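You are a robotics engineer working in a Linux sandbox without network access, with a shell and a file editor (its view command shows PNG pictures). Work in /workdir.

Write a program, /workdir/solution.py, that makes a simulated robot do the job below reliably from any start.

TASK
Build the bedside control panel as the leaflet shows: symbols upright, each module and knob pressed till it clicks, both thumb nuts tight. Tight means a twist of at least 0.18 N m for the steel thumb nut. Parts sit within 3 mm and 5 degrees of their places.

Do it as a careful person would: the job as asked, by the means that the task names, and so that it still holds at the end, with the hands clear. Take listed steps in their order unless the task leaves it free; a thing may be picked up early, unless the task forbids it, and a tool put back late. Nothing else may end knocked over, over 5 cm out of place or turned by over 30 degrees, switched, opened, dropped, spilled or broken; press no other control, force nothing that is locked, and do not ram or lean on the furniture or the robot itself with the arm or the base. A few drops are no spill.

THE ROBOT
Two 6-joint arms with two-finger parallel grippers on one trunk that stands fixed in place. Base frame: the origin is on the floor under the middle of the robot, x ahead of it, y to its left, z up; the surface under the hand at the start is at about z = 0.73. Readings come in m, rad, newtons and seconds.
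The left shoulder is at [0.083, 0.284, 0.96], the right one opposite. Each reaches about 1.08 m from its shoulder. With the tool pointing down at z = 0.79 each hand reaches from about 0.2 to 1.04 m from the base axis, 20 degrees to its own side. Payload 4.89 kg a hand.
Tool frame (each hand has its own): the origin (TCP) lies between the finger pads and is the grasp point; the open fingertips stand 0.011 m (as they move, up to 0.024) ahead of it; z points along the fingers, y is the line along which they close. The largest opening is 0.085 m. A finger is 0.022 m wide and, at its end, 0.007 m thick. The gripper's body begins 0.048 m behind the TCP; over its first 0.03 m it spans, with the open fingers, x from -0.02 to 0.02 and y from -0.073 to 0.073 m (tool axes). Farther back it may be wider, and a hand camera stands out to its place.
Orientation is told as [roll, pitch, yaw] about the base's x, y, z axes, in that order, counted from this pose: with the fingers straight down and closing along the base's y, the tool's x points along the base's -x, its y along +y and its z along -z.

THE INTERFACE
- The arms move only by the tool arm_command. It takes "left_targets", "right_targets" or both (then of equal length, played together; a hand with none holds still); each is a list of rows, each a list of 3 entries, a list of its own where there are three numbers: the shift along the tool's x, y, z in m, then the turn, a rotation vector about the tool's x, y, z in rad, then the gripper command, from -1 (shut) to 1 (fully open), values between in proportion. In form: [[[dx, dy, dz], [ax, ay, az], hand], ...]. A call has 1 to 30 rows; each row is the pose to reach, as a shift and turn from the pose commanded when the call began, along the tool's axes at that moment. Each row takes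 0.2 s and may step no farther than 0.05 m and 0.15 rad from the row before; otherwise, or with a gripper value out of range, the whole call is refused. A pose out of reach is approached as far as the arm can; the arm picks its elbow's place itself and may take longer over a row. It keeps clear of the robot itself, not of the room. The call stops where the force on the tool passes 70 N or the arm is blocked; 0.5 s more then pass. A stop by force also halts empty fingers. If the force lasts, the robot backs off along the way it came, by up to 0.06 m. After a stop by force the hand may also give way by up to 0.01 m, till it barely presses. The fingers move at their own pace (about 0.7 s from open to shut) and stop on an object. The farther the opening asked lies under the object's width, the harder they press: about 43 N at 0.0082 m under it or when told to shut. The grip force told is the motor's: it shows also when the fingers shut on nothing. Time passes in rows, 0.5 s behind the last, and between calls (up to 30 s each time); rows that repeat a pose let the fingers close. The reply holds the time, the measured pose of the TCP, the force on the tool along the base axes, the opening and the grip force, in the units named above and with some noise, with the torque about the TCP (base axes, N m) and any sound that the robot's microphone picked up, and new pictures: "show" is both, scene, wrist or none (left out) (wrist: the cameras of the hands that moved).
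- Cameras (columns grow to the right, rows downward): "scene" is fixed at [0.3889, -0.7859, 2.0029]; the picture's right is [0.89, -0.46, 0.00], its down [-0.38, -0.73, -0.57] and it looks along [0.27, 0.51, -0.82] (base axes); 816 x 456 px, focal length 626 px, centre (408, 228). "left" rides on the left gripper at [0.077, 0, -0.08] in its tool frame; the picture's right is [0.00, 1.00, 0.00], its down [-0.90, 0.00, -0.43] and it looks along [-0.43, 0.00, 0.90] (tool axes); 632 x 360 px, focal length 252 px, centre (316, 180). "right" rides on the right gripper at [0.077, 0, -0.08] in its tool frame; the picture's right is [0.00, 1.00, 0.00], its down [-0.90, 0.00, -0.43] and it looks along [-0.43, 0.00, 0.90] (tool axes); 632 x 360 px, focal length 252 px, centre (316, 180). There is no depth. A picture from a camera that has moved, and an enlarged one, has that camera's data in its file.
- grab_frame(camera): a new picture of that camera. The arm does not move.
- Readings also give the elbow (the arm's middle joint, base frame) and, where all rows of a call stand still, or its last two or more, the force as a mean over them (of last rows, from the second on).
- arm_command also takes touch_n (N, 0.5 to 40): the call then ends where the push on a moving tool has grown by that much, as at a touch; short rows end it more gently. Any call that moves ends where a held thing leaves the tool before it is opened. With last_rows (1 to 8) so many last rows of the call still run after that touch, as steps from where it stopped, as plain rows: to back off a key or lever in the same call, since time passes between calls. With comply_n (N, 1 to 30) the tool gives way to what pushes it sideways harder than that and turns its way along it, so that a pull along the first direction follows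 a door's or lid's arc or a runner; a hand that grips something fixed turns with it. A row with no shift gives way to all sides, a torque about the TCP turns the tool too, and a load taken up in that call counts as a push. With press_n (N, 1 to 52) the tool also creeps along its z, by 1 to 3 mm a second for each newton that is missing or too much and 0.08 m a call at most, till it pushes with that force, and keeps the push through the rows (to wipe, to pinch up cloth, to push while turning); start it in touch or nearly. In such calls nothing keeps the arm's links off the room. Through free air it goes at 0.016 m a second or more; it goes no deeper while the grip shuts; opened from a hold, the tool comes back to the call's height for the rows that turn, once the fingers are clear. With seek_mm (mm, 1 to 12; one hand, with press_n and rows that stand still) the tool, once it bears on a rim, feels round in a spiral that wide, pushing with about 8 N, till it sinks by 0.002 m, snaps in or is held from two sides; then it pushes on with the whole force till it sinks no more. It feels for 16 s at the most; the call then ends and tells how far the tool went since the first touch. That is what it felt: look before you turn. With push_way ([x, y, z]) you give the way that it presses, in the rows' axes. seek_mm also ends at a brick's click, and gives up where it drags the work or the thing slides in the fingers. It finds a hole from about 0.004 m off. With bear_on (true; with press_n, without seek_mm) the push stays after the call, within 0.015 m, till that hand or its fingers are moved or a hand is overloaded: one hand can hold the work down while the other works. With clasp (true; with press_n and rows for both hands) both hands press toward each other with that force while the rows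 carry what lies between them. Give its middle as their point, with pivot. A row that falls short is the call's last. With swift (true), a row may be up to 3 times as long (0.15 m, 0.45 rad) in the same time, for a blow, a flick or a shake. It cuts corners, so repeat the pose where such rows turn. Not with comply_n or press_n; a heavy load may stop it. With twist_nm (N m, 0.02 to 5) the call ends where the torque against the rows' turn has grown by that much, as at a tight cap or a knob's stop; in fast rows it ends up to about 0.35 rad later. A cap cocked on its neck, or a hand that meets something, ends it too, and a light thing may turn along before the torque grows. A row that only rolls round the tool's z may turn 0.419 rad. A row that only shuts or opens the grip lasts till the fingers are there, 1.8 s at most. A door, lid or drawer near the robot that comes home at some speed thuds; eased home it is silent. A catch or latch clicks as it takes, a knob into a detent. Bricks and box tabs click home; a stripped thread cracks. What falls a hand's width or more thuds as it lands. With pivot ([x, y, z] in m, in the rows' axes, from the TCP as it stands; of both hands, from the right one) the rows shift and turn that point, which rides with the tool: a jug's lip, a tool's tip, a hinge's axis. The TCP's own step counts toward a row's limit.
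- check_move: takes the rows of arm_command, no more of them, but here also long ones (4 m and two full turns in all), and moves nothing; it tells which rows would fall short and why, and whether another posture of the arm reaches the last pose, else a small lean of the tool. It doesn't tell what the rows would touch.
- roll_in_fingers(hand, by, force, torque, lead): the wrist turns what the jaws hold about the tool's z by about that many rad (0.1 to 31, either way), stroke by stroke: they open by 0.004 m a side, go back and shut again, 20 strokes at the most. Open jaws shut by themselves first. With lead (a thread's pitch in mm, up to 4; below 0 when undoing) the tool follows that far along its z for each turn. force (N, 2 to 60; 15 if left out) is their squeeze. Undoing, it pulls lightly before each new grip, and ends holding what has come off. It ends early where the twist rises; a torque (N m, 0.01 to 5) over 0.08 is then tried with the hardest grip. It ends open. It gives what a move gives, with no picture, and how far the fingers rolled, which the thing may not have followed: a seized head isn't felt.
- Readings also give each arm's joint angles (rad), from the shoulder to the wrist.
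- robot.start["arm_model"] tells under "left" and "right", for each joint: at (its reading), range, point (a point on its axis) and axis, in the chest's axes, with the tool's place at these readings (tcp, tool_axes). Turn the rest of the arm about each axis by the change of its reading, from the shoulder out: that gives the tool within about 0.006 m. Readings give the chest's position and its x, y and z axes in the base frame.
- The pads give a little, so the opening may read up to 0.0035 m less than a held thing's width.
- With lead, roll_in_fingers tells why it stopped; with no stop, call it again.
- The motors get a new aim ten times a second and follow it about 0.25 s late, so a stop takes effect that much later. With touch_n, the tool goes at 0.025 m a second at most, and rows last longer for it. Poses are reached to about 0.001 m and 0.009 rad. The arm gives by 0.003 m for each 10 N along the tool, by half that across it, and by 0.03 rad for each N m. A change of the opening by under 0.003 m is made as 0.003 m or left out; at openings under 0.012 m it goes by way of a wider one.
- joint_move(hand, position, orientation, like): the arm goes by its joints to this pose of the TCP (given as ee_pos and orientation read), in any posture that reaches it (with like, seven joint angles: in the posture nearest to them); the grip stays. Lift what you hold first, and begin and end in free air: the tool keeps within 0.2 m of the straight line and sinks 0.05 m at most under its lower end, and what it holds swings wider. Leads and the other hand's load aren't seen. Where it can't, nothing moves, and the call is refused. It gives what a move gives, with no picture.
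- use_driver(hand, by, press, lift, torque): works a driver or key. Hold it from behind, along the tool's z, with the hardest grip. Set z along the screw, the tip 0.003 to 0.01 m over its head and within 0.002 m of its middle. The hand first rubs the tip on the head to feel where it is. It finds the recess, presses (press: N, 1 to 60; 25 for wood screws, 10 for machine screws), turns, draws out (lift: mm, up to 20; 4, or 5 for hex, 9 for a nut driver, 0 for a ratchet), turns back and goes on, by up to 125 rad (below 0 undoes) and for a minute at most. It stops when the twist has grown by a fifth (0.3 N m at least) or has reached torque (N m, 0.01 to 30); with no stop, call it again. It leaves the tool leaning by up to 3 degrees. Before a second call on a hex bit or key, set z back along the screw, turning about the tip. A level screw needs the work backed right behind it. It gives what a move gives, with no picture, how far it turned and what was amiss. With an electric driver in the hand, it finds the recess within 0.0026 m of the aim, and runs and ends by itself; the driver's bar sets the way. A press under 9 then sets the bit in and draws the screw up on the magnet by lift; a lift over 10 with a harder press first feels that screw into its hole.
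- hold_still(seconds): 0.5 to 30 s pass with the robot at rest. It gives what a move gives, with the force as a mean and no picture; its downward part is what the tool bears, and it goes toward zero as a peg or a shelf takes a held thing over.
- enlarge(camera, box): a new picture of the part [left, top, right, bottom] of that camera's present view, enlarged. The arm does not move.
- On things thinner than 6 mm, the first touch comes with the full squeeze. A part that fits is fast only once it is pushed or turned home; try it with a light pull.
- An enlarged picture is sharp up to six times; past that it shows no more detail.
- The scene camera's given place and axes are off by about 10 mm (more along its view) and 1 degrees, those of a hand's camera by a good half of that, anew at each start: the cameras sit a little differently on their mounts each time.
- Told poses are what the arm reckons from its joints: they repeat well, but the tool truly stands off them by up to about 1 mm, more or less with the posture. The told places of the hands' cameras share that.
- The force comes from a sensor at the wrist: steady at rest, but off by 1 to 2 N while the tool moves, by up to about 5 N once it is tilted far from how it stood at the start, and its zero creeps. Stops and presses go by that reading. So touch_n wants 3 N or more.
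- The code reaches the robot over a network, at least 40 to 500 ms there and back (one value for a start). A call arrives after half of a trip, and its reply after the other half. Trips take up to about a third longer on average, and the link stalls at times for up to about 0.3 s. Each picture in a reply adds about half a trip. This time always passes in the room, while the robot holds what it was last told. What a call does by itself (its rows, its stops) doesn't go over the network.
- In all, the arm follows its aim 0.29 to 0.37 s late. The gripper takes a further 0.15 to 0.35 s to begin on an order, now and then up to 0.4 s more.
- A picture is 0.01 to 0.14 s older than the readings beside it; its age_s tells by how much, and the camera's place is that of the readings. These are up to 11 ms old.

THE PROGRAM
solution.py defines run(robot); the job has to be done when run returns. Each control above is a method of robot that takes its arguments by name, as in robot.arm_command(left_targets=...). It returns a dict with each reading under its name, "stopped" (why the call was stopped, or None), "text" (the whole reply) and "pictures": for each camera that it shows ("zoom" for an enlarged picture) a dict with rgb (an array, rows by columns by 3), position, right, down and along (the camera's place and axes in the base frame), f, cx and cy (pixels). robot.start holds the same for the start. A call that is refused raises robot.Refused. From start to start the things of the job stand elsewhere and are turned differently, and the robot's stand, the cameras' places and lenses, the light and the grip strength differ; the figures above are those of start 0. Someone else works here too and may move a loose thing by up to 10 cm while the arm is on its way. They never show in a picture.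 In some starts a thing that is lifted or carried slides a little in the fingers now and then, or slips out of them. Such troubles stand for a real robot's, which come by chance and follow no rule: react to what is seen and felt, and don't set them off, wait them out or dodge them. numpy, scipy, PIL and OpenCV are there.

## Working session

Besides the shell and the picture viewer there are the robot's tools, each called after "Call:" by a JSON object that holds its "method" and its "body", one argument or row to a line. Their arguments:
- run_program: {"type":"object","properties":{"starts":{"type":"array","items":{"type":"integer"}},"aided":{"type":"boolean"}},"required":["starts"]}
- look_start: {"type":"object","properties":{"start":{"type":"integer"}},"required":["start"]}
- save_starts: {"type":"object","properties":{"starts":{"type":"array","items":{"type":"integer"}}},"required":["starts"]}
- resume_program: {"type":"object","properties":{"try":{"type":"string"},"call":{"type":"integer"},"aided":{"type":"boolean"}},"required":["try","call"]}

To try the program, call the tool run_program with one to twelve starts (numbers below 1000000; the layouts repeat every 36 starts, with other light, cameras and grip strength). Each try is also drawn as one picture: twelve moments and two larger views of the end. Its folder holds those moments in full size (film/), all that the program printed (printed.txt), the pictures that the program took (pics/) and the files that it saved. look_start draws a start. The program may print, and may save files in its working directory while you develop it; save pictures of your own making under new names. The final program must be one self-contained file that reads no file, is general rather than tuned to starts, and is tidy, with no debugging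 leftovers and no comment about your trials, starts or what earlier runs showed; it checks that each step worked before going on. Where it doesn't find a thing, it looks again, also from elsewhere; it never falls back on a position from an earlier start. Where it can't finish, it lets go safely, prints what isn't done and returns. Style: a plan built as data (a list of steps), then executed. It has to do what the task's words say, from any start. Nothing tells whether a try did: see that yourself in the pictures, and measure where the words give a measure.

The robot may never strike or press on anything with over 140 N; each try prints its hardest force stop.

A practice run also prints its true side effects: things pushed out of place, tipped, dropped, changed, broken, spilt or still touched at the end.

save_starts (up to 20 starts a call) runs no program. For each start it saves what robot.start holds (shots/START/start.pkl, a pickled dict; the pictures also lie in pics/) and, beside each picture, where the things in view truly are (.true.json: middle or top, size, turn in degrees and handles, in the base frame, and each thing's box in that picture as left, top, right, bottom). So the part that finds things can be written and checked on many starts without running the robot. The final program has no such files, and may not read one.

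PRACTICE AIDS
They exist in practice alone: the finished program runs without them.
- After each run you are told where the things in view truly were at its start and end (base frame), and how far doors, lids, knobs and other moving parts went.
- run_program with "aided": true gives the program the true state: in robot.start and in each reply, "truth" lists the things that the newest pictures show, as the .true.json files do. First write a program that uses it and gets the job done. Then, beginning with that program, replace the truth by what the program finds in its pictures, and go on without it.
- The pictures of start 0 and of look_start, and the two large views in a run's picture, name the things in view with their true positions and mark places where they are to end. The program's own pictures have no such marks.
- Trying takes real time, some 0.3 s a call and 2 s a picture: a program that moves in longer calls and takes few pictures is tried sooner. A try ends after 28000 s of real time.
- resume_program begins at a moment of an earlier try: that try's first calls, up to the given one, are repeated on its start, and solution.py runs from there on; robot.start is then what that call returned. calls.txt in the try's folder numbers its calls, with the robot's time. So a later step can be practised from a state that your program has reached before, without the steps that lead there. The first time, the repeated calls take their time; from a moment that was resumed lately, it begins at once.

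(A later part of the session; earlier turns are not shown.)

```bash
cd /workdir; sed -n 1000,1450p src/main.py
```

```text
        self.tight = cv2.dilate(self.heights, cv2.getStructuringElement(cv2.MORPH_ELLIPSE, (5, 5))) + 0.5 * MM
        self.ample = cv2.dilate(self.tight, cv2.getStructuringElement(cv2.MORPH_ELLIPSE, (9, 9)))
        self.ample[self.ample > 2 * MM] += 4 * MM

    def cells(self, points):
        return tuple(np.clip(self.GRID.index(points), 0, np.array(self.GRID.shape) - 1).T)

    def strain(self, arm, T, points):
        """How awkward this tool pose is; infinite where it is out of reach or meets something."""
        posture = arm.posture(T)
        if posture is None:
            return math.inf
        points = np.vstack([carry(T, points), posture.bulk])
        cells, heights = self.cells(points), points[:, 2] - arm.floor
        other_hand = arm.rest[:3, 3] * [1, -1, 1]
        beside = (np.linalg.norm(points[:, :2] - other_hand[:2], axis=1) < 0.13) & (points[:, 2] > other_hand[2] - 0.05)
        if (heights < self.tight[cells]).any() or beside.any():
            return math.inf
        return (1.5 * (heights < self.ample[cells]).any() + 30 * max(0, posture.stretch - 0.77)
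                + 2 * max(0, abs(posture.roll) - 2.6))

    def strain_down(self, arm, T, points):
        """The same for a pose that is reached straight from above."""
        strain = self.strain(arm, T, points)
        return strain if strain < math.inf and self.strain(arm, arm.aloft(T, points), points) < math.inf else math.inf

    def clearance(self, points):
        return cv2.distanceTransform((self.heights < 2 * MM).astype(np.uint8), cv2.DIST_L2, 3)[self.cells(points)] * self.GRID.cell

    def route(self, arm, start, goal, points):
        """Close-set poses from start to goal, clear of everything; None if none is found.
        Both ends have been checked before, so the poses right beside them may fall a little outside the limits."""
        def passable(T):
            at_end = any(distance < 0.02 and angle < 0.1 for distance, angle in (gap(T, start), gap(T, goal)))
            return at_end or self.strain(arm, T, points) < math.inf

        def leg(first, last):
            for long_way in (False, True):
                poses = [arm.aloft(T, points) for T in glide(first, last, long_way)]
                if all(map(passable, poses)):
                    return poses
            return None

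        middle = (start[:3, 3] + goal[:3, 3]) / 2
        places = [(max(middle[0] - x, 0.48), np.clip(middle[1], -0.35, 0.3)) for x in (0.12, 0.25)] + [(0.6, -0.15 * arm.sign)]
        vias = [pose(turn(yaw * DEG * Z) @ DOWN, (*place, arm.floor + 0.15)) for place in places for yaw in (0, 90, -90, 150, -150)]
        poses = leg(start, goal)
        for via in vias:
            if poses:
                break
            outward = leg(start, via)
            onward = outward and leg(via, goal)
            poses = onward and outward + onward
        return poses


# ---------------------------------------------------------------- grips

# `hold` is the tool's pose in the part's frame; `up` is the part's axis that is to point up afterwards.
Grip = namedtuple('Grip', 'cost arm hold width up')
SPARE_OPENING = 10 * MM


def tool_hold(tips, along, closing, width):
    return pose(np.column_stack([np.cross(closing, along), closing, along]), tips - fingertip(width) * along)


def upright_holds(sort):
    """The ways to hold an upright part for fitting it."""
    width = 2 * sort.half[1]
    return [(tool_hold(sort.tips * Z, -Z, turn(yaw * DEG * Z) @ Y, width), width)
            for yaw in range(0, 360, 20 if sort.round else 180)]


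def carrying_holds(part):
    """The ways to hold a small part so that it can be set down again, as it lies or tipped by a quarter turn."""
    half, up = part.sort.half, np.rint(part.T[2, :3])
    closings = [sign * axis for axis in np.eye(3) if not axis @ up for sign in (1, -1)]
    if part.sort.round and up[2] > 0:
        closings = [turn(yaw * DEG * Z) @ Y for yaw in range(0, 360, 30)]
    for closing, lean in itertools.product(closings, np.arange(-60, 61, 7.5)):
        along = turn(lean * DEG * closing) @ -up
        width = 2 * (half[1] if part.sort.round and not closing[2] else abs(closing) @ half)
        for new_up in (up, np.cross(closing, up), np.cross(up, closing)):
            if along @ new_up < -0.49 and not (part.sort.round and up[2] > 0 and new_up[2] < 0.5):
                finger = 11 * MM * np.cross(closing, along)
                depth = min((np.linalg.norm(half * u) - abs(finger @ u) - 3 * MM) / -(along @ u) for u in (up, new_up))
                if depth > -4 * MM:
                    yield tool_hold(min(depth, 6 * MM) * along, along, closing, width), width, new_up


def effort(arm, T):
    distance, angle = gap(arm.T, T)
    return 0.3 * distance + 0.15 * angle


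def resting_poses(sort, up, at, floor):
    """A part's poses at this spot with that axis up."""
    level = unit(np.cross(up, Z if abs(up[2]) < 0.5 else X))
    R = np.array([level, np.cross(up, level), up])
    return [sort.rested(pose(turn(yaw * DEG * Z) @ R, at), floor) for yaw in range(0, 360, 20)]


# ---------------------------------------------------------------- the work

Step = namedtuple('Step', 'action kind seat')


class Worker:
    ATTEMPTS = 12

    def __init__(self, robot):
        self.robot, self.room = robot, Room()
        self.arms = [Arm(robot, side) for side in HANDS]
        self.todo = []
        self.carried_to = None  # the present step, once its part has been taken toward its seat
        self.searches = 0
        self.unsettled = []  # places of the present step's troubles

    # ---- moving

    def use(self, arm):
        """Clears the way for this arm by resting the other one."""
        other = next(a for a in self.arms if a is not arm)
        if gap(other.T, other.rest)[0] > 0.03:
            self.travel(other, other.rest, rest_other=False)

    def travel(self, arm, goal, opening=None, rest_other=True):
        """Goes to the goal, or to the travelling height above it."""
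        if rest_other:
            self.use(arm)
        arm.lift()
        points = np.vstack([arm.points(), arm.points(opening)])
        poses = Relief(self.room).route(arm, arm.T, arm.aloft(goal, arm.points(opening)), points)
        if not poses:
            raise Trouble(f'no clear way for the {arm.side} arm')
        arm.opening = opening or arm.opening
        arm.follow(poses)

    def hover(self, arm, step, hold, opening=None):
        """Goes above the step's seat with this hold on its part, and measures the base; returns the part's seat."""
        for _ in range(3):
            points = hand_points(round((opening or arm.load_width) / MM))
            cost, yaw = self.best_seat(arm, step, self.seat_relief(), hold, points)
            if cost == math.inf:
                break
            self.travel(arm, self.room.seat(step, yaw) @ hold, opening)
            if self.measure_base(arm):
                return self.room.seat(step, yaw)
        raise Trouble(f'the seat of the {step.kind.name} is out of reach')

    # ---- looking

    def look_from(self, arm, T):
        """A view from T, drawn back toward the robot as far as the reach needs."""
        relief = Relief(self.room)
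        for back in np.arange(0, 0.2, 0.02):
            if relief.strain(arm, shifted(T, -X * back), arm.points(MAX_OPENING)) < 1:
                self.travel(arm, shifted(T, -X * back), MAX_OPENING)
                return [arm.look()]
        return []

    def look_around(self, arm, target, tilts, distance, high=0):
        """Views of a point at about these tilts from the vertical, from sides as different as can be reached.
        The point shows `high` degrees above the picture's middle, away from the fingers."""
        relief, taken, views = Relief(self.room), [], []
        opening, ray = None if arm.load else MAX_OPENING, turn(high * DEG * Y) @ CAMERA_LOOKS
        for wanted in tilts:
            options = []
            for yaw, tilt, away in itertools.product(range(0, 360, 20), range(0, 61, 12), (distance, distance + 0.07)):
                R = turn((yaw + 7 * self.searches) * DEG * Z) @ turn((CAMERA_TILT - high - tilt) * DEG * Y) @ DOWN
                T = arm.aloft(pose(R, target - R @ (away * ray + CAMERA_AT)))
                novelty = min([gap(T, other)[1] for other in taken] + [1.6])
                cost = abs(tilt - wanted) / 20 + 10 * (away - distance) - 1.5 * novelty + effort(arm, T)
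                options.append((cost + relief.strain(arm, T, arm.points(opening)), T))
            cost, T = min(options, key=lambda option: option[0])
            if cost < math.inf:
                self.travel(arm, T, opening)
                taken.append(T)
                views.append(arm.look())
                views[-1].screens += arm.load_screen()
        return views

    def sweep(self, arm, rows):
        """Views of this arm's side of the table, row by row: (x, lean in degrees)."""
        columns = [0.37, 0.1] if arm.side == 'left' else [-0.4, -0.1]
        sway = math.sin(2 * self.searches)  # each search looks from elsewhere
        return [view for i, (x, lean) in enumerate(rows) for y in columns[::(-1) ** i]
                for view in self.look_from(arm, pose(turn(0.4 * sway * Z) @ turn(lean * DEG * Y) @ DOWN,
                                                     (x - 0.05 * sway, y, 1.0 - 0.05 * abs(sway))))]

    def sweep_table(self, arm):
        near = self.room.table[0, 3] - 0.4
        return self.sweep(arm, [(max(near + 0.17, 0.42), 0), (near + 0.34, -5), (near + 0.49, -14)])

    def locate(self, shape, views, yaws, cell, allowed=lambda points: True):
        """The best match of a big flat shape anywhere ahead of the robot."""
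        grid = Grid((0.15, -0.75), (1.35, 0.7), cell)
        scan = Scan(shape, pose(at=Z * self.room.floor), yaws, views, grid)
        return scan.best(allowed(grid.points(self.room.floor)))[1]

    def find_base(self, views):
        room = self.room
        tried = []
        for _ in range(3):
            T = self.locate(room.panel, views, range(0, 360, 3), 3 * MM, lambda points: room.on_table(points, 0.06) & apart(points, tried, 0.04))
            near = nearest_views(views, T, 3)
            supports = [np.mean([pin_down(room.panel, T @ flip, view)[1] for view in near] or 0) for flip in Part.FLIPS[:2]]
            if max(supports) > 0.62:
                room.base = T @ Part.FLIPS[np.argmax(supports)]
                return
            tried.append(T)
        raise Trouble('the base is not to be seen')

    def find_table(self, views):
        ahead = lambda points: (abs(points[..., :2] - [0.75, 0]) < [0.25, 0.16]).all(-1)
        self.room.table = self.locate(TABLE, views, range(-6, 7), 7 * MM, ahead)

    def find_leaflet(self, views):
        room = self.room
        behind = lambda points: (abs(carry(inverse(room.table), points)[..., :2] - [0.28, 0]) < [0.08, 0.25]).all(-1)
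        T = self.locate(LEAFLET, views, np.arange(-15, 16, 1.5), 4 * MM, behind)
        T, _ = align(SHEET, T @ SHEET_ON_LEAFLET, views, extents((20, 0), (60, 0), (0, 4)), extents((0, 0.1), (0, 0.1), (1, 0)))
        room.leaflet = T @ inverse(SHEET_ON_LEAFLET)

    def find_plate(self, views):
        room = self.room
        clear = lambda points: room.on_table(points, 0.04) & apart(points, [room.base], 0.14)
        T = self.locate(PLATE, views, range(0, 180, 2), 3 * MM, clear)
        T, support = align(PLATE, T, nearest_views(views, T), extents((6, 0), (6, 0), (0, 2)), extents((0, 0.02), (0, 0.02), (1, 0)))
        if support > 0.6:
            room.loose.append(Part(FACE_PLATE, T))

    def take_stock(self, views, around=None):
        """Drops the known parts that these views don't bear out, and adds those that are new."""
        room = self.room
        for part in list(room.loose):
            near = nearest_views(views, part.T)
            if near and (around is None or np.linalg.norm(part.T[:2, 3] - around[:2]) < 0.15 + part.sort.half[0]):
                part.T, support = align(part.shape, part.sort.rested(part.T, room.floor), near,
                                        extents((4, 0), (4, 0), (0, 0 if part.sort.round else 6)),
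                                        extents((0, 0.02), (0, 0.02), (0.5, 0.02)), screens=room.screens(part.T, [part]))
                if support < SEEN:
                    room.loose.remove(part)
        wanted = [step.kind for step in self.todo]
        if FACE_PLATE in wanted and not any(p.kind is FACE_PLATE for p in room.loose + [a.load for a in self.arms if a.load]):
            self.find_plate(views)
        middle, half = (room.table[:2, 3], [0.4, 0.575]) if around is None else (around[:2], 0.17)
        grid = Grid(middle - half, middle + half, 1.8 * MM)
        points = grid.points(room.floor)
        relief = Relief(room)
        allowed = room.on_table(points, 0.012) & (relief.clearance(points).T > 9 * MM)
        for shape, T in room.things():
            if shape is PLATE:
                allowed &= (abs(carry(inverse(T), points)[..., :2]) > [0.14, 0.08]).any(-1)
        found = find_parts(views, grid, allowed, room.floor, thorough=self.searches > 0)
        room.loose += [part for part in found if relief.clearance(carry(part.T, 0.7 * part.sort.skin)).all()]

    def survey(self):
        """Finds table, leaflet and base, calibrates both cameras on the base, and finds the parts."""
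        room, (left, right) = self.room, self.arms
        room.table = room.leaflet = room.base = None
        left.mount[:] = right.mount[:] = 0
        views = {arm: self.sweep(arm, [(0.46, CAMERA_TILT)]) for arm in (left, right)}
        self.find_table(views[left] + views[right])
        for arm in (right, left):
            views[arm] += self.sweep_table(arm)
        self.find_leaflet(views[left] + views[right])
        self.find_base(views[right])
        for arm in (left, right):
            close = self.look_around(arm, room.base[:3, 3] + FRAME_TOP * MM * Z, (24, 0, 48, 0, 48), 0.22)
            T, support = calibrate(room.panel, room.base, close, views[arm])
            if support < 0.75:
                raise Trouble(f'the {arm.side} camera could not be calibrated on the base')
            room.base, arm.floor = T, T[2, 3]
            views[arm] += close
        room.floor = (left.floor + right.floor) / 2
        views = views[left] + views[right]
        self.find_table(views)
        self.find_leaflet(views)
        self.take_stock(views)

    def search_table(self):
        self.searches += 1
        self.take_stock([view for arm in self.arms for view in self.sweep_table(arm)])

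    def look_again(self, arm, point):
        point = np.array([*point[:2], self.room.floor])
        self.take_stock(self.look_around(arm, point, (12, 24, 12), 0.3, high=12), point)

    def search_strays(self):
        """Looks for a missing part where it would not lie flat: where it was lost, on the base and on the face plate."""
        places = [self.room.base[:3, 3]] + [part.T[:3, 3] for part in self.room.loose if part.kind is FACE_PLATE]
        any(self.clear_stray(place) for place in self.unsettled[-1:] + places)

    def find(self, kind):
        """The loose part that is to serve as this kind; all kinds still to fit share out the parts by their looks."""
        wanted = [step.kind for step in self.todo if step.kind]
        for search in (lambda: None, self.search_table, self.search_strays):
            search()
            loose = self.room.loose
            misfits = np.array([[part.misfit.get(k, 1e3) for k in wanted] for part in loose]).reshape(-1, len(wanted))
            mine = [loose[i] for i, j in zip(*linear_sum_assignment(np.minimum(misfits, 20))) if wanted[j] is kind and misfits[i, j] < 20]
            if mine:
                return min(mine, key=lambda part: min(effort(arm, part.T) for arm in self.arms) - 2 * part.T[2, 2])
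        raise Trouble(f'the {kind.name} is not to be seen')

    def inspect(self, arm, part):
        """Measures and reads a part from just above; tells whether it lies as was thought."""
        before, kind = part.T, part.kind
        small = kind is not FACE_PLATE
        view = arm.look(part.T[:3, 3], 2 if small else 1)
        view.screens += self.room.screens(part.T, [part])
        spin = 0 if part.sort.round and abs(part.T[2, 2]) > 0.5 else 10 if small else 3
        part.T, support = align(part.shape, part.sort.rested(part.T, arm.floor), [view], extents((7, 0), (7, 0), (0, spin)),
                                extents((0, 0.02), (0, 0.02), (0.3, 0.02)))
        if small and support > 0.45:
            part.read([view], arm.floor)
            support = max(support, part.support)
        found_again = any(np.linalg.norm(place - part.T[:3, 3]) < 0.01 for place in self.unsettled)
        if support < (0.45 if found_again else SEEN):
            self.room.loose.remove(part)
            raise Trouble(f'the {kind.name} is no longer where it was', before)
        distance, angle = gap(before, part.T)
        return part.kind is kind and distance < 6 * MM and angle < 8 * DEG

    def measure_load(self, arm):
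        """Measures how the load sits in the fingers. It may have swung, or slid down between the pads; the picture
        tells little of its distance, so a slide in any other direction has to fit clearly better to be believed."""
        part, T, view = arm.load, arm.T @ arm.load_pose, arm.look()
        axes, down = arm.T[:3, :3], unit(-arm.T[2, :3] * [1, 0, 1])
        axes = axes @ np.column_stack([np.cross(Y, down), Y, down])
        fits = []
        for across, along, swing, doubt in ((0, 4, 5, 0), (0, 10, 12, 0.05), (3, 6, 5, 0.15), (8, 12, 15, 0.3), (14, 14, 35, 0.35)):
            found, support = align(part.shape, T, [view], extents((across, 0), (1.2, swing), (along, 0)),
                                   extents((0.25, 1), (1, 0), (0, 1)), axes)
            fits.append((support - doubt, found))
        support, found = max(fits, key=lambda fit: fit[0])
        if support < 0.4:
            raise Trouble(f'the {part.kind.name} is not to be made out in the fingers')
        arm.load_pose = inverse(arm.T) @ found

    def check_print(self, arm):
        """Makes sure that no other symbol, and no upside-down one, fits the held module's face clearly better."""
        part, T = arm.load, arm.T @ arm.load_pose
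        view = arm.look(T[:3, 3], 2)
        own = print_match(part.kind, T, [view]) or 0
        for kind, flip in itertools.product(part.misfit, Part.FLIPS[:2]):
            if (print_match(kind, T @ flip, [view]) or 0) > max(own + 0.2, 0.5):
                raise Trouble(f'the part in the fingers is not an upright {part.kind.name}')

    def sits(self, arm, step):
        """Looks from above whether the step's part is on its seat, or no more than a push or a thread above it."""
        sort, seat = step.kind.sort, self.room.seat(step)
        view = arm.look(seat[:3, 3], 1 if sort is PLATES else 2)
        view.screens += [(self.room.base, self.room.panel.boxes - [[0], [MM]])]
        T, support = align(sort.shape, shifted(seat, Z * sort.rim / 3), [view], extents((2.5, 0), (2.5, 0), (sort.rim / MM / 2, 0)),
                           extents((0, 0.5), (0, 0.5), (0, 0 if sort.round else 1)))
        if sort.module:
            return any((print_match(step.kind, at, [view]) or 0) > 0.35 for at in (T, seat))
        return support > (0.72 if sort is PLATES else 0.55)

    def already_on(self, step):
        """If the step's part was left on its seat by an earlier attempt, returns the arm that is now above it."""
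        for grip in self.seat_grips(step)[:1] if self.carried_to else ():
            self.hover(grip.arm, step, grip.hold, grip.width + SPARE_OPENING)
            if self.sits(grip.arm, step):
                return grip.arm
        return None

    def measure_base(self, arm):
        """Measures the base from above a seat; tells whether it stands as was thought."""
        room, before = self.room, self.room.base
        view, screens = arm.look(), room.screens(room.base, [room.panel])
        if self.carried_to and not arm.load:
            screens.append((room.seat(self.carried_to), self.carried_to.kind.sort.shape.boxes))
        view.screens += arm.load_screen() + screens
        T, support = align(room.panel, levelled(before, arm.floor), [view], extents((6, 0), (6, 0), (0, 3)),
                           extents((0, 0.02), (0, 0.02), (0.3, 0)))
        if support > 0.6:
            room.base = T
        else:
            self.find_base(self.look_around(arm, before[:3, 3], (12, 24), 0.33))
        return support > 0.6 and gap(before, T)[0] < 6 * MM

    # ---- choosing grips and spots

    def seat_relief(self):
        return Relief(self.room, [self.room.panel])

    def best_seat(self, arm, step, relief, hold, points):
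        """The least awkward of the step's like seats for this hold, and its cost."""
        seats = [self.room.seat(step, yaw) for yaw in step.kind.turns]
        costs = [relief.strain_down(arm, T @ hold, points) + effort(arm, T @ hold) / 10 for T in seats]
        return min(costs), step.kind.turns[int(np.argmin(costs))]

    def seat_grips(self, step, relief=None):
        """The grips with which this step's seat is in reach, the easiest first."""
        relief = relief or self.seat_relief()
        grips = [Grip(self.best_seat(arm, step, relief, hold, hand_points(round((width + SPARE_OPENING) / MM)))[0], arm, hold, width, Z)
                 for arm, (hold, width) in itertools.product(self.arms, upright_holds(step.kind.sort)[:2])]
        return sorted((grip for grip in grips if grip.cost < math.inf), key=lambda grip: grip.cost)

    def seats_within(self, limit, shift=np.zeros(3)):
        """Whether all the seats still to fill can be reached at less than this cost, were the base shifted."""
        room, base = self.room, self.room.base
        relief = Relief(room, [room.panel, *room.loose])
        room.base = shifted(base, shift)
        within = all(any(grip.cost < limit for grip in self.seat_grips(step, relief)) for step in self.todo if step.kind)
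        room.base = base
        return within

    def base_grips(self):
        """The grips for sliding the base: on a rib between two empty pockets, or on a fitted part."""
        holds = []
        empty = [step for step in self.todo if step.kind and step.kind.sort.module]
        for a, b in zip(empty, empty[1:]):
            if a.seat[1] == b.seat[1]:
                width = b.seat[0] - a.seat[0] - 2 * a.kind.sort.shape.boxes[0, 1, 0] - 1.2 * MM
                holds += [(tool_hold((a.seat + b.seat) / 2 - 7.5 * MM * Z, turn(lean * DEG * X) @ -Z, side * X, width), width)
                          for side, lean in itertools.product((1, -1), range(-30, 31, 15))]
        plates = [step for step in self.room.fitted if step.kind is FACE_PLATE]
        for step in plates or self.room.fitted:
            holds += [(pose(at=step.seat) @ hold, width) for hold, width in upright_holds(step.kind.sort)]
        relief, grips = self.seat_relief(), []
        for arm, (hold, width) in itertools.product(self.arms, holds):
            cost = relief.strain_down(arm, self.room.base @ hold, arm.points(width + SPARE_OPENING))
            grips.append(Grip(cost + 10 * np.linalg.norm(hold[:2, 3]) + 4 * (1 + hold[2, 2]), arm, hold, width, Z))
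        return sorted((grip for grip in grips if grip.cost < math.inf), key=lambda grip: grip.cost)

    def grip_to_fit(self, part, step):
        """The best grip that takes the part straight to its seat, if there is one."""
        if part.T[2, 2] < 0.9:
            return None
        here, there = Relief(self.room, [part]), self.seat_relief()
        grips = []
        for arm, (hold, width) in itertools.product(self.arms, upright_holds(part.sort)):
            points = arm.points(width + SPARE_OPENING)
            cost = here.strain_down(arm, part.T @ hold, points) + effort(arm, part.T @ hold)
            if cost < math.inf:
                grips.append(Grip(cost + self.best_seat(arm, step, there, hold, points)[0], arm, hold, width, Z))
        return min((g for g in grips if g.cost < math.inf), key=lambda g: g.cost, default=None)

    def grips_to_carry(self, part, without=()):
        relief, grips = Relief(self.room, [part, *without]), []
        holds = [(hold, width, Z) for hold, width in upright_holds(part.sort)] if part.kind is FACE_PLATE else list(carrying_holds(part))
        for arm, (hold, width, up) in itertools.product(self.arms, holds):
            T = part.T @ hold
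            cost = relief.strain_down(arm, T, arm.points(width + SPARE_OPENING)) + effort(arm, T)
            leans = (1 + T[2, 2]) ** 2 + (1 + hold[:3, 2] @ up) ** 2
            cost += 6 * (1 - up[2]) + 4 * leans + 0.5 * (abs(hold[1, 1]) < 0.5 and not part.sort.round)
```

```bash
cd /workdir; sed -n 1450,1892p src/main.py
```

```text
            cost += 6 * (1 - up[2]) + 4 * leans + 0.5 * (abs(hold[1, 1]) < 0.5 and not part.sort.round)
            if cost < math.inf:
                grips.append(Grip(cost, arm, hold, width, up))
        return sorted(grips, key=lambda g: g.cost)

    def stray_grips(self, part, top):
        """Grips from above on a thing of which only some points of its top are known. The best are deep, wide open
        and square to its narrow side; after troubles other sides get their turn."""
        relief, grips = Relief(self.room), []
        yaws = np.radians(np.arange(0, 360, 10))
        bounds = [np.percentile((top - part.T[:3, 3]) @ turn(yaw * Z), (1, 99), axis=0)[:, :2] for yaw in yaws]
        least_area = min(np.prod(high - low) for low, high in bounds)
        for yaw, (low, high), spare in ((*pair, spare) for pair in zip(yaws, bounds) for spare in (45, 25, 12, 7)):
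            R, width = turn(yaw * Z), max(high[1] - low[1], 0.022)
            opening = min(width + spare * MM, MAX_OPENING)
            points = np.vstack([hand_points(round(w / MM)) for w in np.linspace(width, opening, 3)])
            askew = 6 * np.prod(high - low) / least_area - 80 * (opening - width)
            askew += 0.3 * len(self.unsettled) * math.cos(2 * (yaw + self.searches))
            for arm, lean, depth in itertools.product(self.arms, (0, -20, 20), (18, 12, 7)):
                hold = tool_hold(R @ [*(low + high) / 2, part.sort.half[2] - depth * MM], R @ turn(lean * DEG * Y) @ -Z, R @ Y, width)
                cost = relief.strain_down(arm, part.T @ hold, points) / 3 + effort(arm, part.T @ hold)
                grips.append(Grip(cost + askew + abs(lean) / 10 - depth / 3, arm, hold, opening - SPARE_OPENING, Z))
        return sorted((grip for grip in grips if grip.cost < math.inf), key=lambda grip: grip.cost)

    def free_spot(self, part, grip, takers, keep_clear):
        """A pose on open table in which the grip can leave the part for one of `takers` to pick up; or None."""
        room, arm = self.room, grip.arm
        relief = Relief(room, [part])
        spots = Grid((0.3, -0.55), (1.0, 0.5), 0.025).points(room.floor).reshape(-1, 3)
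        spots = spots[room.on_table(spots, 0.07) & keep_clear(spots)]
        room_around = relief.clearance(spots) - np.linalg.norm(part.sort.half[:2]) * (1.15 if part.kind is FACE_PLATE else 1)
        reach = {a: abs(np.linalg.norm(spots[:, :2] - a.root[:2], axis=1) - 0.62) for a in self.arms}
        awkward = np.min([reach[a] + 0.05 * (a is not arm) for a in takers], 0)
        costs = (30 * np.maximum(0, 0.08 - room_around) + 10 * np.maximum(0, awkward - 0.17) + 10 * np.maximum(0, reach[arm] - 0.2)
                 + np.linalg.norm(spots - room.base[:3, 3], axis=1) + 0.5 * np.linalg.norm(spots - arm.T[:3, 3], axis=1)
                 + 0.3 * ~room.on_table(spots, 0.15))
        costs[(room_around < 0.02) | (np.min([reach[a] for a in takers], 0) > 0.26)] = math.inf
        hand, start, options = hand_points(round((grip.width + SPARE_OPENING) / MM)), part.T @ grip.hold, [(math.inf, None)]
        for i in np.argsort(costs)[:60]:
            if costs[i] >= options[min(8, len(options)) - 1][0] - 0.2:
                break
            options += [(costs[i] + relief.strain_down(arm, T @ grip.hold, hand) + 0.15 * gap(T @ grip.hold, start)[1], T)
                        for T in resting_poses(part.sort, grip.up, spots[i], arm.floor)]
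            options.sort(key=lambda option: option[0])
        loaded = np.vstack([hand, carry(inverse(grip.hold), part.sort.skin)])
        return next((T for cost, T in options[:8] if cost < math.inf
                     and relief.route(arm, arm.aloft(start, loaded), arm.aloft(T @ grip.hold, loaded), loaded)), None)

    # ---- handling

    def pick(self, part, choose):
        """Picks the part up with the grip that `choose` gives once the part is seen to lie as thought.
        Returns that grip, or None when `choose` gives none."""
        for _ in range(4):
            kind, grip = part.kind, choose()
            if grip is None:
                return None
            arm = grip.arm
            self.travel(arm, part.T @ grip.hold, grip.width + SPARE_OPENING)
            as_thought = self.inspect(arm, part)
            if part.kind is not kind:
                return None
            if as_thought and Relief(self.room, [part]).strain(arm, part.T @ grip.hold, arm.points()) < math.inf:
                break
        else:
            raise Trouble(f'the {part.kind.name} keeps showing differently', part.T)
        short = arm.lower(part.T @ grip.hold, 6)
        if arm.stopped and short > 3 * MM:
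            raise Trouble(f'the fingers met something at the {part.kind.name}', part.T)
        if arm.stopped:
            arm.go(shifted(arm.T, 2 * MM * Z))
        arm.set_opening(0)
        if abs(arm.width - grip.width) > 3 * MM:
            arm.set_opening(grip.width + SPARE_OPENING)
            raise Trouble(f'the fingers missed the {part.kind.name}', part.T)
        self.room.loose.remove(part)
        off = (inverse(arm.T) @ part.T - inverse(grip.hold))[:3, 3] * [1, 0, 1]  # the fingers centre it along y
        arm.load, arm.load_pose, arm.load_width = part, shifted(inverse(grip.hold), off), grip.width
        arm.lift()
        return grip

    def set_down(self, arm, T):
        stray = arm.load.kind is STRAY
        self.travel(arm, T @ inverse(arm.load_pose))
        if not stray:
            with contextlib.suppress(Trouble):  # the touch tells the height, and the next grip begins with a look
                self.measure_load(arm)
        doubt = 42 * MM if stray else 4 * MM
        if arm.lower(shifted(T @ inverse(arm.load_pose), -doubt * Z), 4) > doubt + 10 * MM:
            raise Trouble(f'something is in the way under the {arm.load.kind.name}', T)
        part = arm.let_go()
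        if stray:
            return self.look_again(arm, T[:3, 3])
        part.T = part.sort.rested(pose(T[:3, :3], part.T[:3, 3]), arm.floor)
        self.room.loose.append(part)
        arm.lift()

    def clear_stray(self, point):
        """Looks near a point for a part that lies askew or on top of something, and puts it on open table.
        Tells whether there was one."""
        room, point = self.room, np.array([*point[:2], self.room.floor + 0.03])
        self.searches += 1
        looker = min(self.arms, key=lambda arm: abs(np.linalg.norm(point - arm.root) - 0.6))
        views = self.look_around(looker, point, (24, 24, 12, 24, 24), 0.27, high=12)
        self.take_stock(views, point)
        grid, relief = Grid(point - 0.22, point + 0.22, MM), Relief(room)
        cells = grid.points(room.floor)
        known = np.where(room.on_table(cells, 0) & ~apart(cells, [pose(at=point)], 0.17), relief.ample[relief.cells(cells)].T, 1)
        top = find_stray(views, grid, known, looker.floor)
        if top is not None:
            self.carry_off(top)
        return top is not None

    def carry_off(self, top):
        """Takes the thing that has these points on its top to open table, unless it proves to be fast."""
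        part = Part(STRAY, pose(at=[*(top[:, :2].min(0) + top[:, :2].max(0)) / 2, np.percentile(top[:, 2], 80) - STRAY.sort.half[2]]))
        for grip in self.stray_grips(part, top)[:10]:
            spot = self.free_spot(part, grip, self.arms, lambda points: apart(points, [part.T], 0.1))
            if spot is not None:
                break
        else:
            raise Trouble('no grip reaches a stray part', part.T)
        arm, goal = grip.arm, part.T @ grip.hold
        self.room.loose.append(part)
        try:
            self.travel(arm, shifted(goal, 0.04 * Z), grip.width + SPARE_OPENING)
        finally:
            self.room.loose.remove(part)
        empty = arm.weight
        if arm.lower(goal, 4) > 6 * MM:
            raise Trouble('the fingers met something at a stray part', part.T)
        arm.set_opening(0)
        arm.command([arm.row(shifted(arm.T, Z * h * MM)) for h in (5, 10, 15, 20, 20, 20)], touch_n=10)
        if arm.stopped or arm.width < 9 * MM or arm.weight > empty + 3.5:
            arm.lower(goal, 4)
            arm.set_opening(grip.width + SPARE_OPENING)
            raise Trouble('a stray part could not be lifted', part.T)
        arm.load, arm.load_pose, arm.load_width = part, inverse(grip.hold), arm.width
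        self.set_down(arm, spot)

    def shift(self, part, takers, keep_clear=lambda points: True, depth=0):
        """Moves a part to open table, tipping it toward upright; or moves a neighbour that is in the way of that."""
        spots = []

        def choose():
            for grip in self.grips_to_carry(part)[:25]:
                spots.append(self.free_spot(part, grip, takers, keep_clear))
                if spots[-1] is not None:
                    return grip
            return None

        kind, grip = part.kind, self.pick(part, choose)
        if grip:
            return self.set_down(grip.arm, spots[-1])
        if part.kind is not kind:
            return None
        neighbours = sorted((p for p in self.room.loose if p is not part), key=lambda p: gap(p.T, part.T)[0])[:6]
        for count in (1, 2, 3) if depth < 2 else ():
            for blockers in itertools.combinations(neighbours, count):
                if self.grips_to_carry(part, blockers):
                    away = lambda points: keep_clear(points) & apart(points, [part.T], 0.2)
                    return self.shift(blockers[0], self.arms, away, depth + 1)
        if part.kind is FACE_PLATE:
            raise Trouble('no grip reaches the face plate', part.T)
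        self.room.loose.remove(part)
        return self.carry_off(part.sort.top(part.T))

    def slide_base(self, shift):
        """Draws the base over the table by a level shift."""
        for _ in range(3):
            grips = self.base_grips()
            if not grips:
                raise Stuck('the base is out of reach')
            _, arm, hold, width, _ = grips[0]
            self.travel(arm, self.room.base @ hold, width + SPARE_OPENING)
            if self.measure_base(arm):
                break
        goal = self.room.base @ hold
        if arm.lower(goal, 6) > 3 * MM:
            raise Trouble('the fingers met something at the base', goal)
        arm.set_opening(0)
        start = arm.T
        if abs(arm.width - width) < 3.5 * MM:
            arm.command([arm.row(shifted(start, shift * f)) for f in np.linspace(0.1, 1, 10)], touch_n=25)
        self.room.base = shifted(self.room.base, arm.T[:3, 3] - start[:3, 3])
        arm.set_opening(width + SPARE_OPENING)
        arm.lift()
        self.measure_base(arm)

    def fetch(self, step):
        """Brings the step's part, upright in a hand, to just above its seat; returns that arm and the tool's seated pose."""
        if self.unsettled and np.linalg.norm(self.unsettled[-1][:2] - self.room.base[:2, 3]) < 0.28:
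            self.clear_stray(self.room.base[:3, 3])
        if not self.seat_grips(step):
            self.bring_near(step)
        for _ in range(8):
            part = self.find(step.kind)
            if part.kind is not step.kind and part.T[2, 2] > 0.9:
                part.kind = step.kind
            grip = self.pick(part, lambda: self.grip_to_fit(part, step) if part.kind is step.kind else None)
            if grip:
                break
            if part is self.find(step.kind) and not self.grip_to_fit(part, step):
                self.shift(part, {grip.arm for grip in self.seat_grips(step)})
        else:
            raise Trouble(f'the {step.kind.name} could not be brought to hand')
        arm, self.carried_to = grip.arm, step
        seat = self.hover(arm, step, inverse(arm.load_pose))
        self.measure_load(arm)
        if part.sort.module:
            self.check_print(arm)
        goal = seat @ inverse(arm.load_pose)
        if arm.lower(shifted(goal, Z * (part.sort.rim + 4 * MM)), 6) > 3 * MM:
            raise Trouble(f'something lies on the seat of the {step.kind.name}', seat)
        return arm, goal

    def press_on_top(self, arm, step):
        """Presses a part home with the fingertips; tells whether it clicked or stands at its height."""
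        sort, seat = step.kind.sort, self.room.seat(step)
        arm.opening = 4 * MM if sort.round else 16 * MM
        closing = seat[:3, :3].T @ arm.T[:3, 1]
        goal = seat @ tool_hold(sort.half[2] * Z, -Z, unit((closing if sort.round else np.rint(closing)) * [1, 1, 0]), arm.opening)
        arm.go(shifted(goal, Z * (sort.rim + 15 * MM)))
        home = False
        if arm.lower(shifted(goal, -3 * MM * Z), 5) < sort.rim + 1.5 * MM:
            home = arm.press(30) or abs(arm.T[2, 3] - goal[2, 3]) < 1.2 * MM
        arm.opening = 2 * sort.half[1] + SPARE_OPENING
        arm.go(shifted(goal, Z * (sort.rim + 25 * MM)))
        return home

    def run_down(self, arm, step, turned):
        """Turns a nut on its stud, stroke by stroke, till it is tight. `turned` is how far it has gone already."""
        width, arm.load = 2 * NUTS.half[1], None
        grasp = (self.room.seat(step) @ tool_hold(2 * MM * Z, -Z, Y, width))[:3, 3]
        relief, points = self.seat_relief(), arm.points(width + 8 * MM)

        def free_roll(way):
            poses = (pose(arm.T[:3, :3] @ turn(way * 0.1 * k * Z), grasp + 4 * MM * Z) for k in range(1, 60))
            return 0.1 * len(list(itertools.takewhile(lambda T: relief.strain(arm, T, points) < math.inf, poses))) - 0.1

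        def roll(angle, pace, sink=0.0, **options):
            count = math.ceil(abs(angle) / pace)
            down = -sink * arm.T[2, :3]
            arm.command([(down * k / count, angle * k / count * Z) for k in range(1, count + 1)], **options)

        limit = turned + 70
        while turned < limit:
            if arm.opening or free_roll(1) < 0.9:
                arm.set_opening(width + 8 * MM)
                if free_roll(-1) > 0.1:
                    arm.go(shifted(arm.T, 8 * MM * Z))
                    roll(-free_roll(-1), 0.4)
                arm.lower(pose(turn(lean_and_yaw(arm.T[:3, :3])[1] * Z) @ DOWN, grasp), 8)
                arm.set_opening(0)
                if abs(arm.width - width) > 3 * MM:
                    raise Trouble('the thumb nut is not between the fingers', arm.T)
            pace = 0.4 if turned + free_roll(1) < 31 else 0.14
            angle = min(max(free_roll(1), 0.1), 29 * pace)
            yaw, slack_twist = lean_and_yaw(arm.T[:3, :3])[1], arm.twist if arm.twist < 0.2 else 0
            roll(angle, pace, MM * angle / (2 * math.pi), twist_nm=0.15, **({'press_n': 4} if turned < 7 else {}))
            turned += max((yaw - lean_and_yaw(arm.T[:3, :3])[1] + 0.3) % (2 * math.pi) - 0.3, 1)
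            if arm.stopped and self.tighten(arm, free_roll(1), slack_twist):
                return
        raise Stuck('the thumb nut turns without getting tight')

    def tighten(self, arm, room_to_turn, slack_twist):
        """Turns on in small steps; tells whether the twist has twice come well over what a tight nut needs."""
        twists = [0, 0]
        for _ in range(min(12, int(room_to_turn / 0.06))):
            arm.command([(np.zeros(3), 0.06 * Z)])
            twists.append(arm.twist - slack_twist)
            if min(twists[-2:]) > 2.2 * TIGHT:
                break
        return sorted(twists)[-2] > 1.4 * TIGHT

    def confirm(self, arm, step):
        arm.lift()
        if not self.sits(arm, step):
            raise Trouble(f'the {step.kind.name} does not show on its seat', self.room.seat(step))

    # ---- the steps

    def look_over(self, _):
        try:
            self.survey()
        finally:
            self.searches += 1

    def bring_near(self, _):
        """Slides the base toward the robot, clearing its way first, where some of its seats are out of reach."""
        room = self.room
        outline = carry(room.base, BASE.corners()[0])

        def room_beside(shift, points):
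            way = cv2.convexHull(np.vstack([outline, outline + shift])[:, :2].astype(np.float32))
            return np.array([-cv2.pointPolygonTest(way, (float(x), float(y)), True) for x, y, _ in points])

        def in_the_way(shift):
            return [part for part in room.loose if room_beside(shift, carry(part.T, part.sort.skin)).min() < 15 * MM]

        if self.seats_within(1.2):
            return
        shifts = [np.array([-x, y, 0]) for x in np.arange(0.02, 0.32, 0.02) for y in (0, -0.04, 0.04, -0.08, 0.08)]
        shifts.sort(key=lambda shift: np.linalg.norm(shift) + 0.03 * len(in_the_way(shift)))
        shift = next((s for s in shifts if room.on_table(outline + s, 0.02).all() and self.seats_within(0.5, s)), None)
        if shift is None:
            raise Stuck('there is no place for the base where all its seats are in reach')
        for _ in range(12):
            for part in in_the_way(shift)[:1]:
                self.shift(part, self.arms, lambda points: room_beside(shift, points) > 0.06 + part.sort.half[0])
        if not in_the_way(shift):
            self.slide_base(shift)
        if not self.seats_within(1.2):
            raise Trouble('the base is still too far off')

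    def snap_in(self, step):
        """Sets a module or knob on its seat and presses it till it clicks."""
        arm, clicked, rim = self.already_on(step), False, step.kind.sort.rim
        if not arm:
            arm, goal = self.fetch(step)
            arm.lower(shifted(goal, -2 * MM * Z), 4)
            unslid = self.room.seat(step) @ upright_holds(step.kind.sort)[0][0]
            caught = arm.T[2, 3] > min(goal[2, 3], unslid[2, 3]) + rim - 2 * MM
            clicked = arm.clicked or arm.press(26, seek=4 if caught else None)
            if not clicked and arm.T[2, 3] - goal[2, 3] > rim - 3 * MM:
                raise Trouble(f'the {step.kind.name} did not go in')
            arm.let_go()
            self.confirm(arm, step)
        if not clicked and not self.press_on_top(arm, step):
            self.carry_off(step.kind.sort.top(shifted(self.room.seat(step), Z * rim / 2)))
            raise Trouble(f'the {step.kind.name} did not click')

    def lay_on(self, step):
        """Lays the face plate over the modules and studs."""
        if self.already_on(step):
            return
        arm, goal = self.fetch(step)
        on_studs = arm.lower(shifted(goal, -3 * MM * Z), 5) > 7 * MM
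        arm.press(12, seek=3 if on_studs else None)
        if arm.T[2, 3] - goal[2, 3] > 4 * MM:
            raise Trouble('the face plate did not go down')
        arm.let_go()
        self.confirm(arm, step)

    def screw_on(self, step):
        """Sets a thumb nut on its stud, runs it down and tightens it."""
        arm = self.already_on(step)
        if not arm:
            arm, goal = self.fetch(step)
            if arm.lower(goal, 4) > NUTS.rim - 1.5 * MM:
                arm.press(6, seek=3)
            if arm.T[2, 3] - goal[2, 3] > NUTS.rim - 1.5 * MM:
                raise Trouble('the thumb nut did not find its stud')
        self.run_down(arm, step, 0 if arm.load else 31)
        arm.set_opening(2 * NUTS.half[1] + 8 * MM)
        self.confirm(arm, step)

    # ---- running the plan

    def recover(self, trouble):
        """Gets the hands up and empty, and looks again where things may have moved."""
        for arm in self.arms:
            if not arm.load and not arm.opening:
                arm.set_opening(min(arm.width + SPARE_OPENING, MAX_OPENING))
            arm.lift()
        if trouble.near is not None and self.room.base is not None:
            looker = min(self.arms, key=lambda arm: (not arm.load, np.linalg.norm(arm.T[:3, 3] - trouble.near)))
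            self.unsettled.append(trouble.near)
            self.look_again(looker, trouble.near)
        for arm in (arm for arm in self.arms if arm.load):
            hold = inverse(arm.load_pose)
            ups = sorted([*np.eye(3), *-np.eye(3)], key=lambda up: hold[:3, 2] @ up - 0.25 * up[2])
            arm.load.T = arm.T @ arm.load_pose
            spot = self.free_spot(arm.load, Grip(0, arm, hold, arm.load_width, ups[0]), [arm], lambda points: True)
            if spot is None:
                raise Stuck(f'there is no room to put the {arm.load.kind.name} down')
            self.set_down(arm, spot)

    def do(self, step):
        trouble = None
        for _ in range(self.ATTEMPTS):
            try:
                if trouble:
                    self.recover(trouble)
                return step.action(self, step)
            except Trouble as new:
                print(f'Trying again: {new}.')
                trouble = new
        raise Stuck(str(trouble))

    def withdraw(self):
        """Lets go of whatever is still held and takes both hands clear."""
        for _ in range(3):
            try:
                self.recover(Trouble('the work ends'))
                for arm in sorted(self.arms, key=lambda arm: -gap(arm.T, arm.rest)[0]):
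                    self.travel(arm, arm.rest, MAX_OPENING, rest_other=False)
                return
            except (Trouble, Stuck) as trouble:
                print(f'While withdrawing: {trouble}.')
        for arm in (arm for arm in self.arms if arm.load):
            with contextlib.suppress(Trouble):
                arm.lower(shifted(arm.T, Z * (arm.floor - arm.T[2, 3])), 4)
                arm.let_go()
                arm.lift()

    def carry_out(self, plan):
        self.todo = list(plan)
        try:
            while self.todo:
                step = self.todo[0]
                self.do(step)
                if step.kind:
                    self.room.fit(step)
                self.todo, self.carried_to, self.unsettled = self.todo[1:], None, []
        except Stuck as reason:
            print(f'Stopped: {reason}.')
        self.withdraw()
        left = [step.kind.name if step.kind else step.action.__name__.replace('_', ' ') for step in self.todo]
        print(f'Not done: {", ".join(left)}.' if left else 'The panel is built.')


def seated(action, kind, x, y, z):
    return Step(action, kind, np.array([x, y, z]) * MM)


# The leaflet's steps, in its order. Seats are in mm on the base, whose +y is up for the symbols.
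PLAN = [
    Step(Worker.look_over, None, None),
    Step(Worker.bring_near, None, None),
    *[seated(Worker.snap_in, kind, *seat, FRAME_TOP)
      for kind, seat in zip((THERMOSTAT, SOCKET, CHARGER, FAN), WIDE_SEATS)],
    *[seated(Worker.snap_in, kind, *seat, FRAME_TOP)
      for kind, seat in zip((READING, CEILING, MASTER, NIGHT, PRIVACY, MAID, CEILING, READING), SWITCH_SEATS)],
    seated(Worker.lay_on, FACE_PLATE, 0, 0, FRAME_TOP),
    *[seated(Worker.screw_on, THUMB_NUT, x, 0, 41) for x in STUDS],
    seated(Worker.snap_in, GOLD_KNOB, *WIDE_SEATS[0], 49),
    seated(Worker.snap_in, BLACK_KNOB, *WIDE_SEATS[3], 49),
]


def run(robot):
    Worker(robot).carry_out(PLAN)
```

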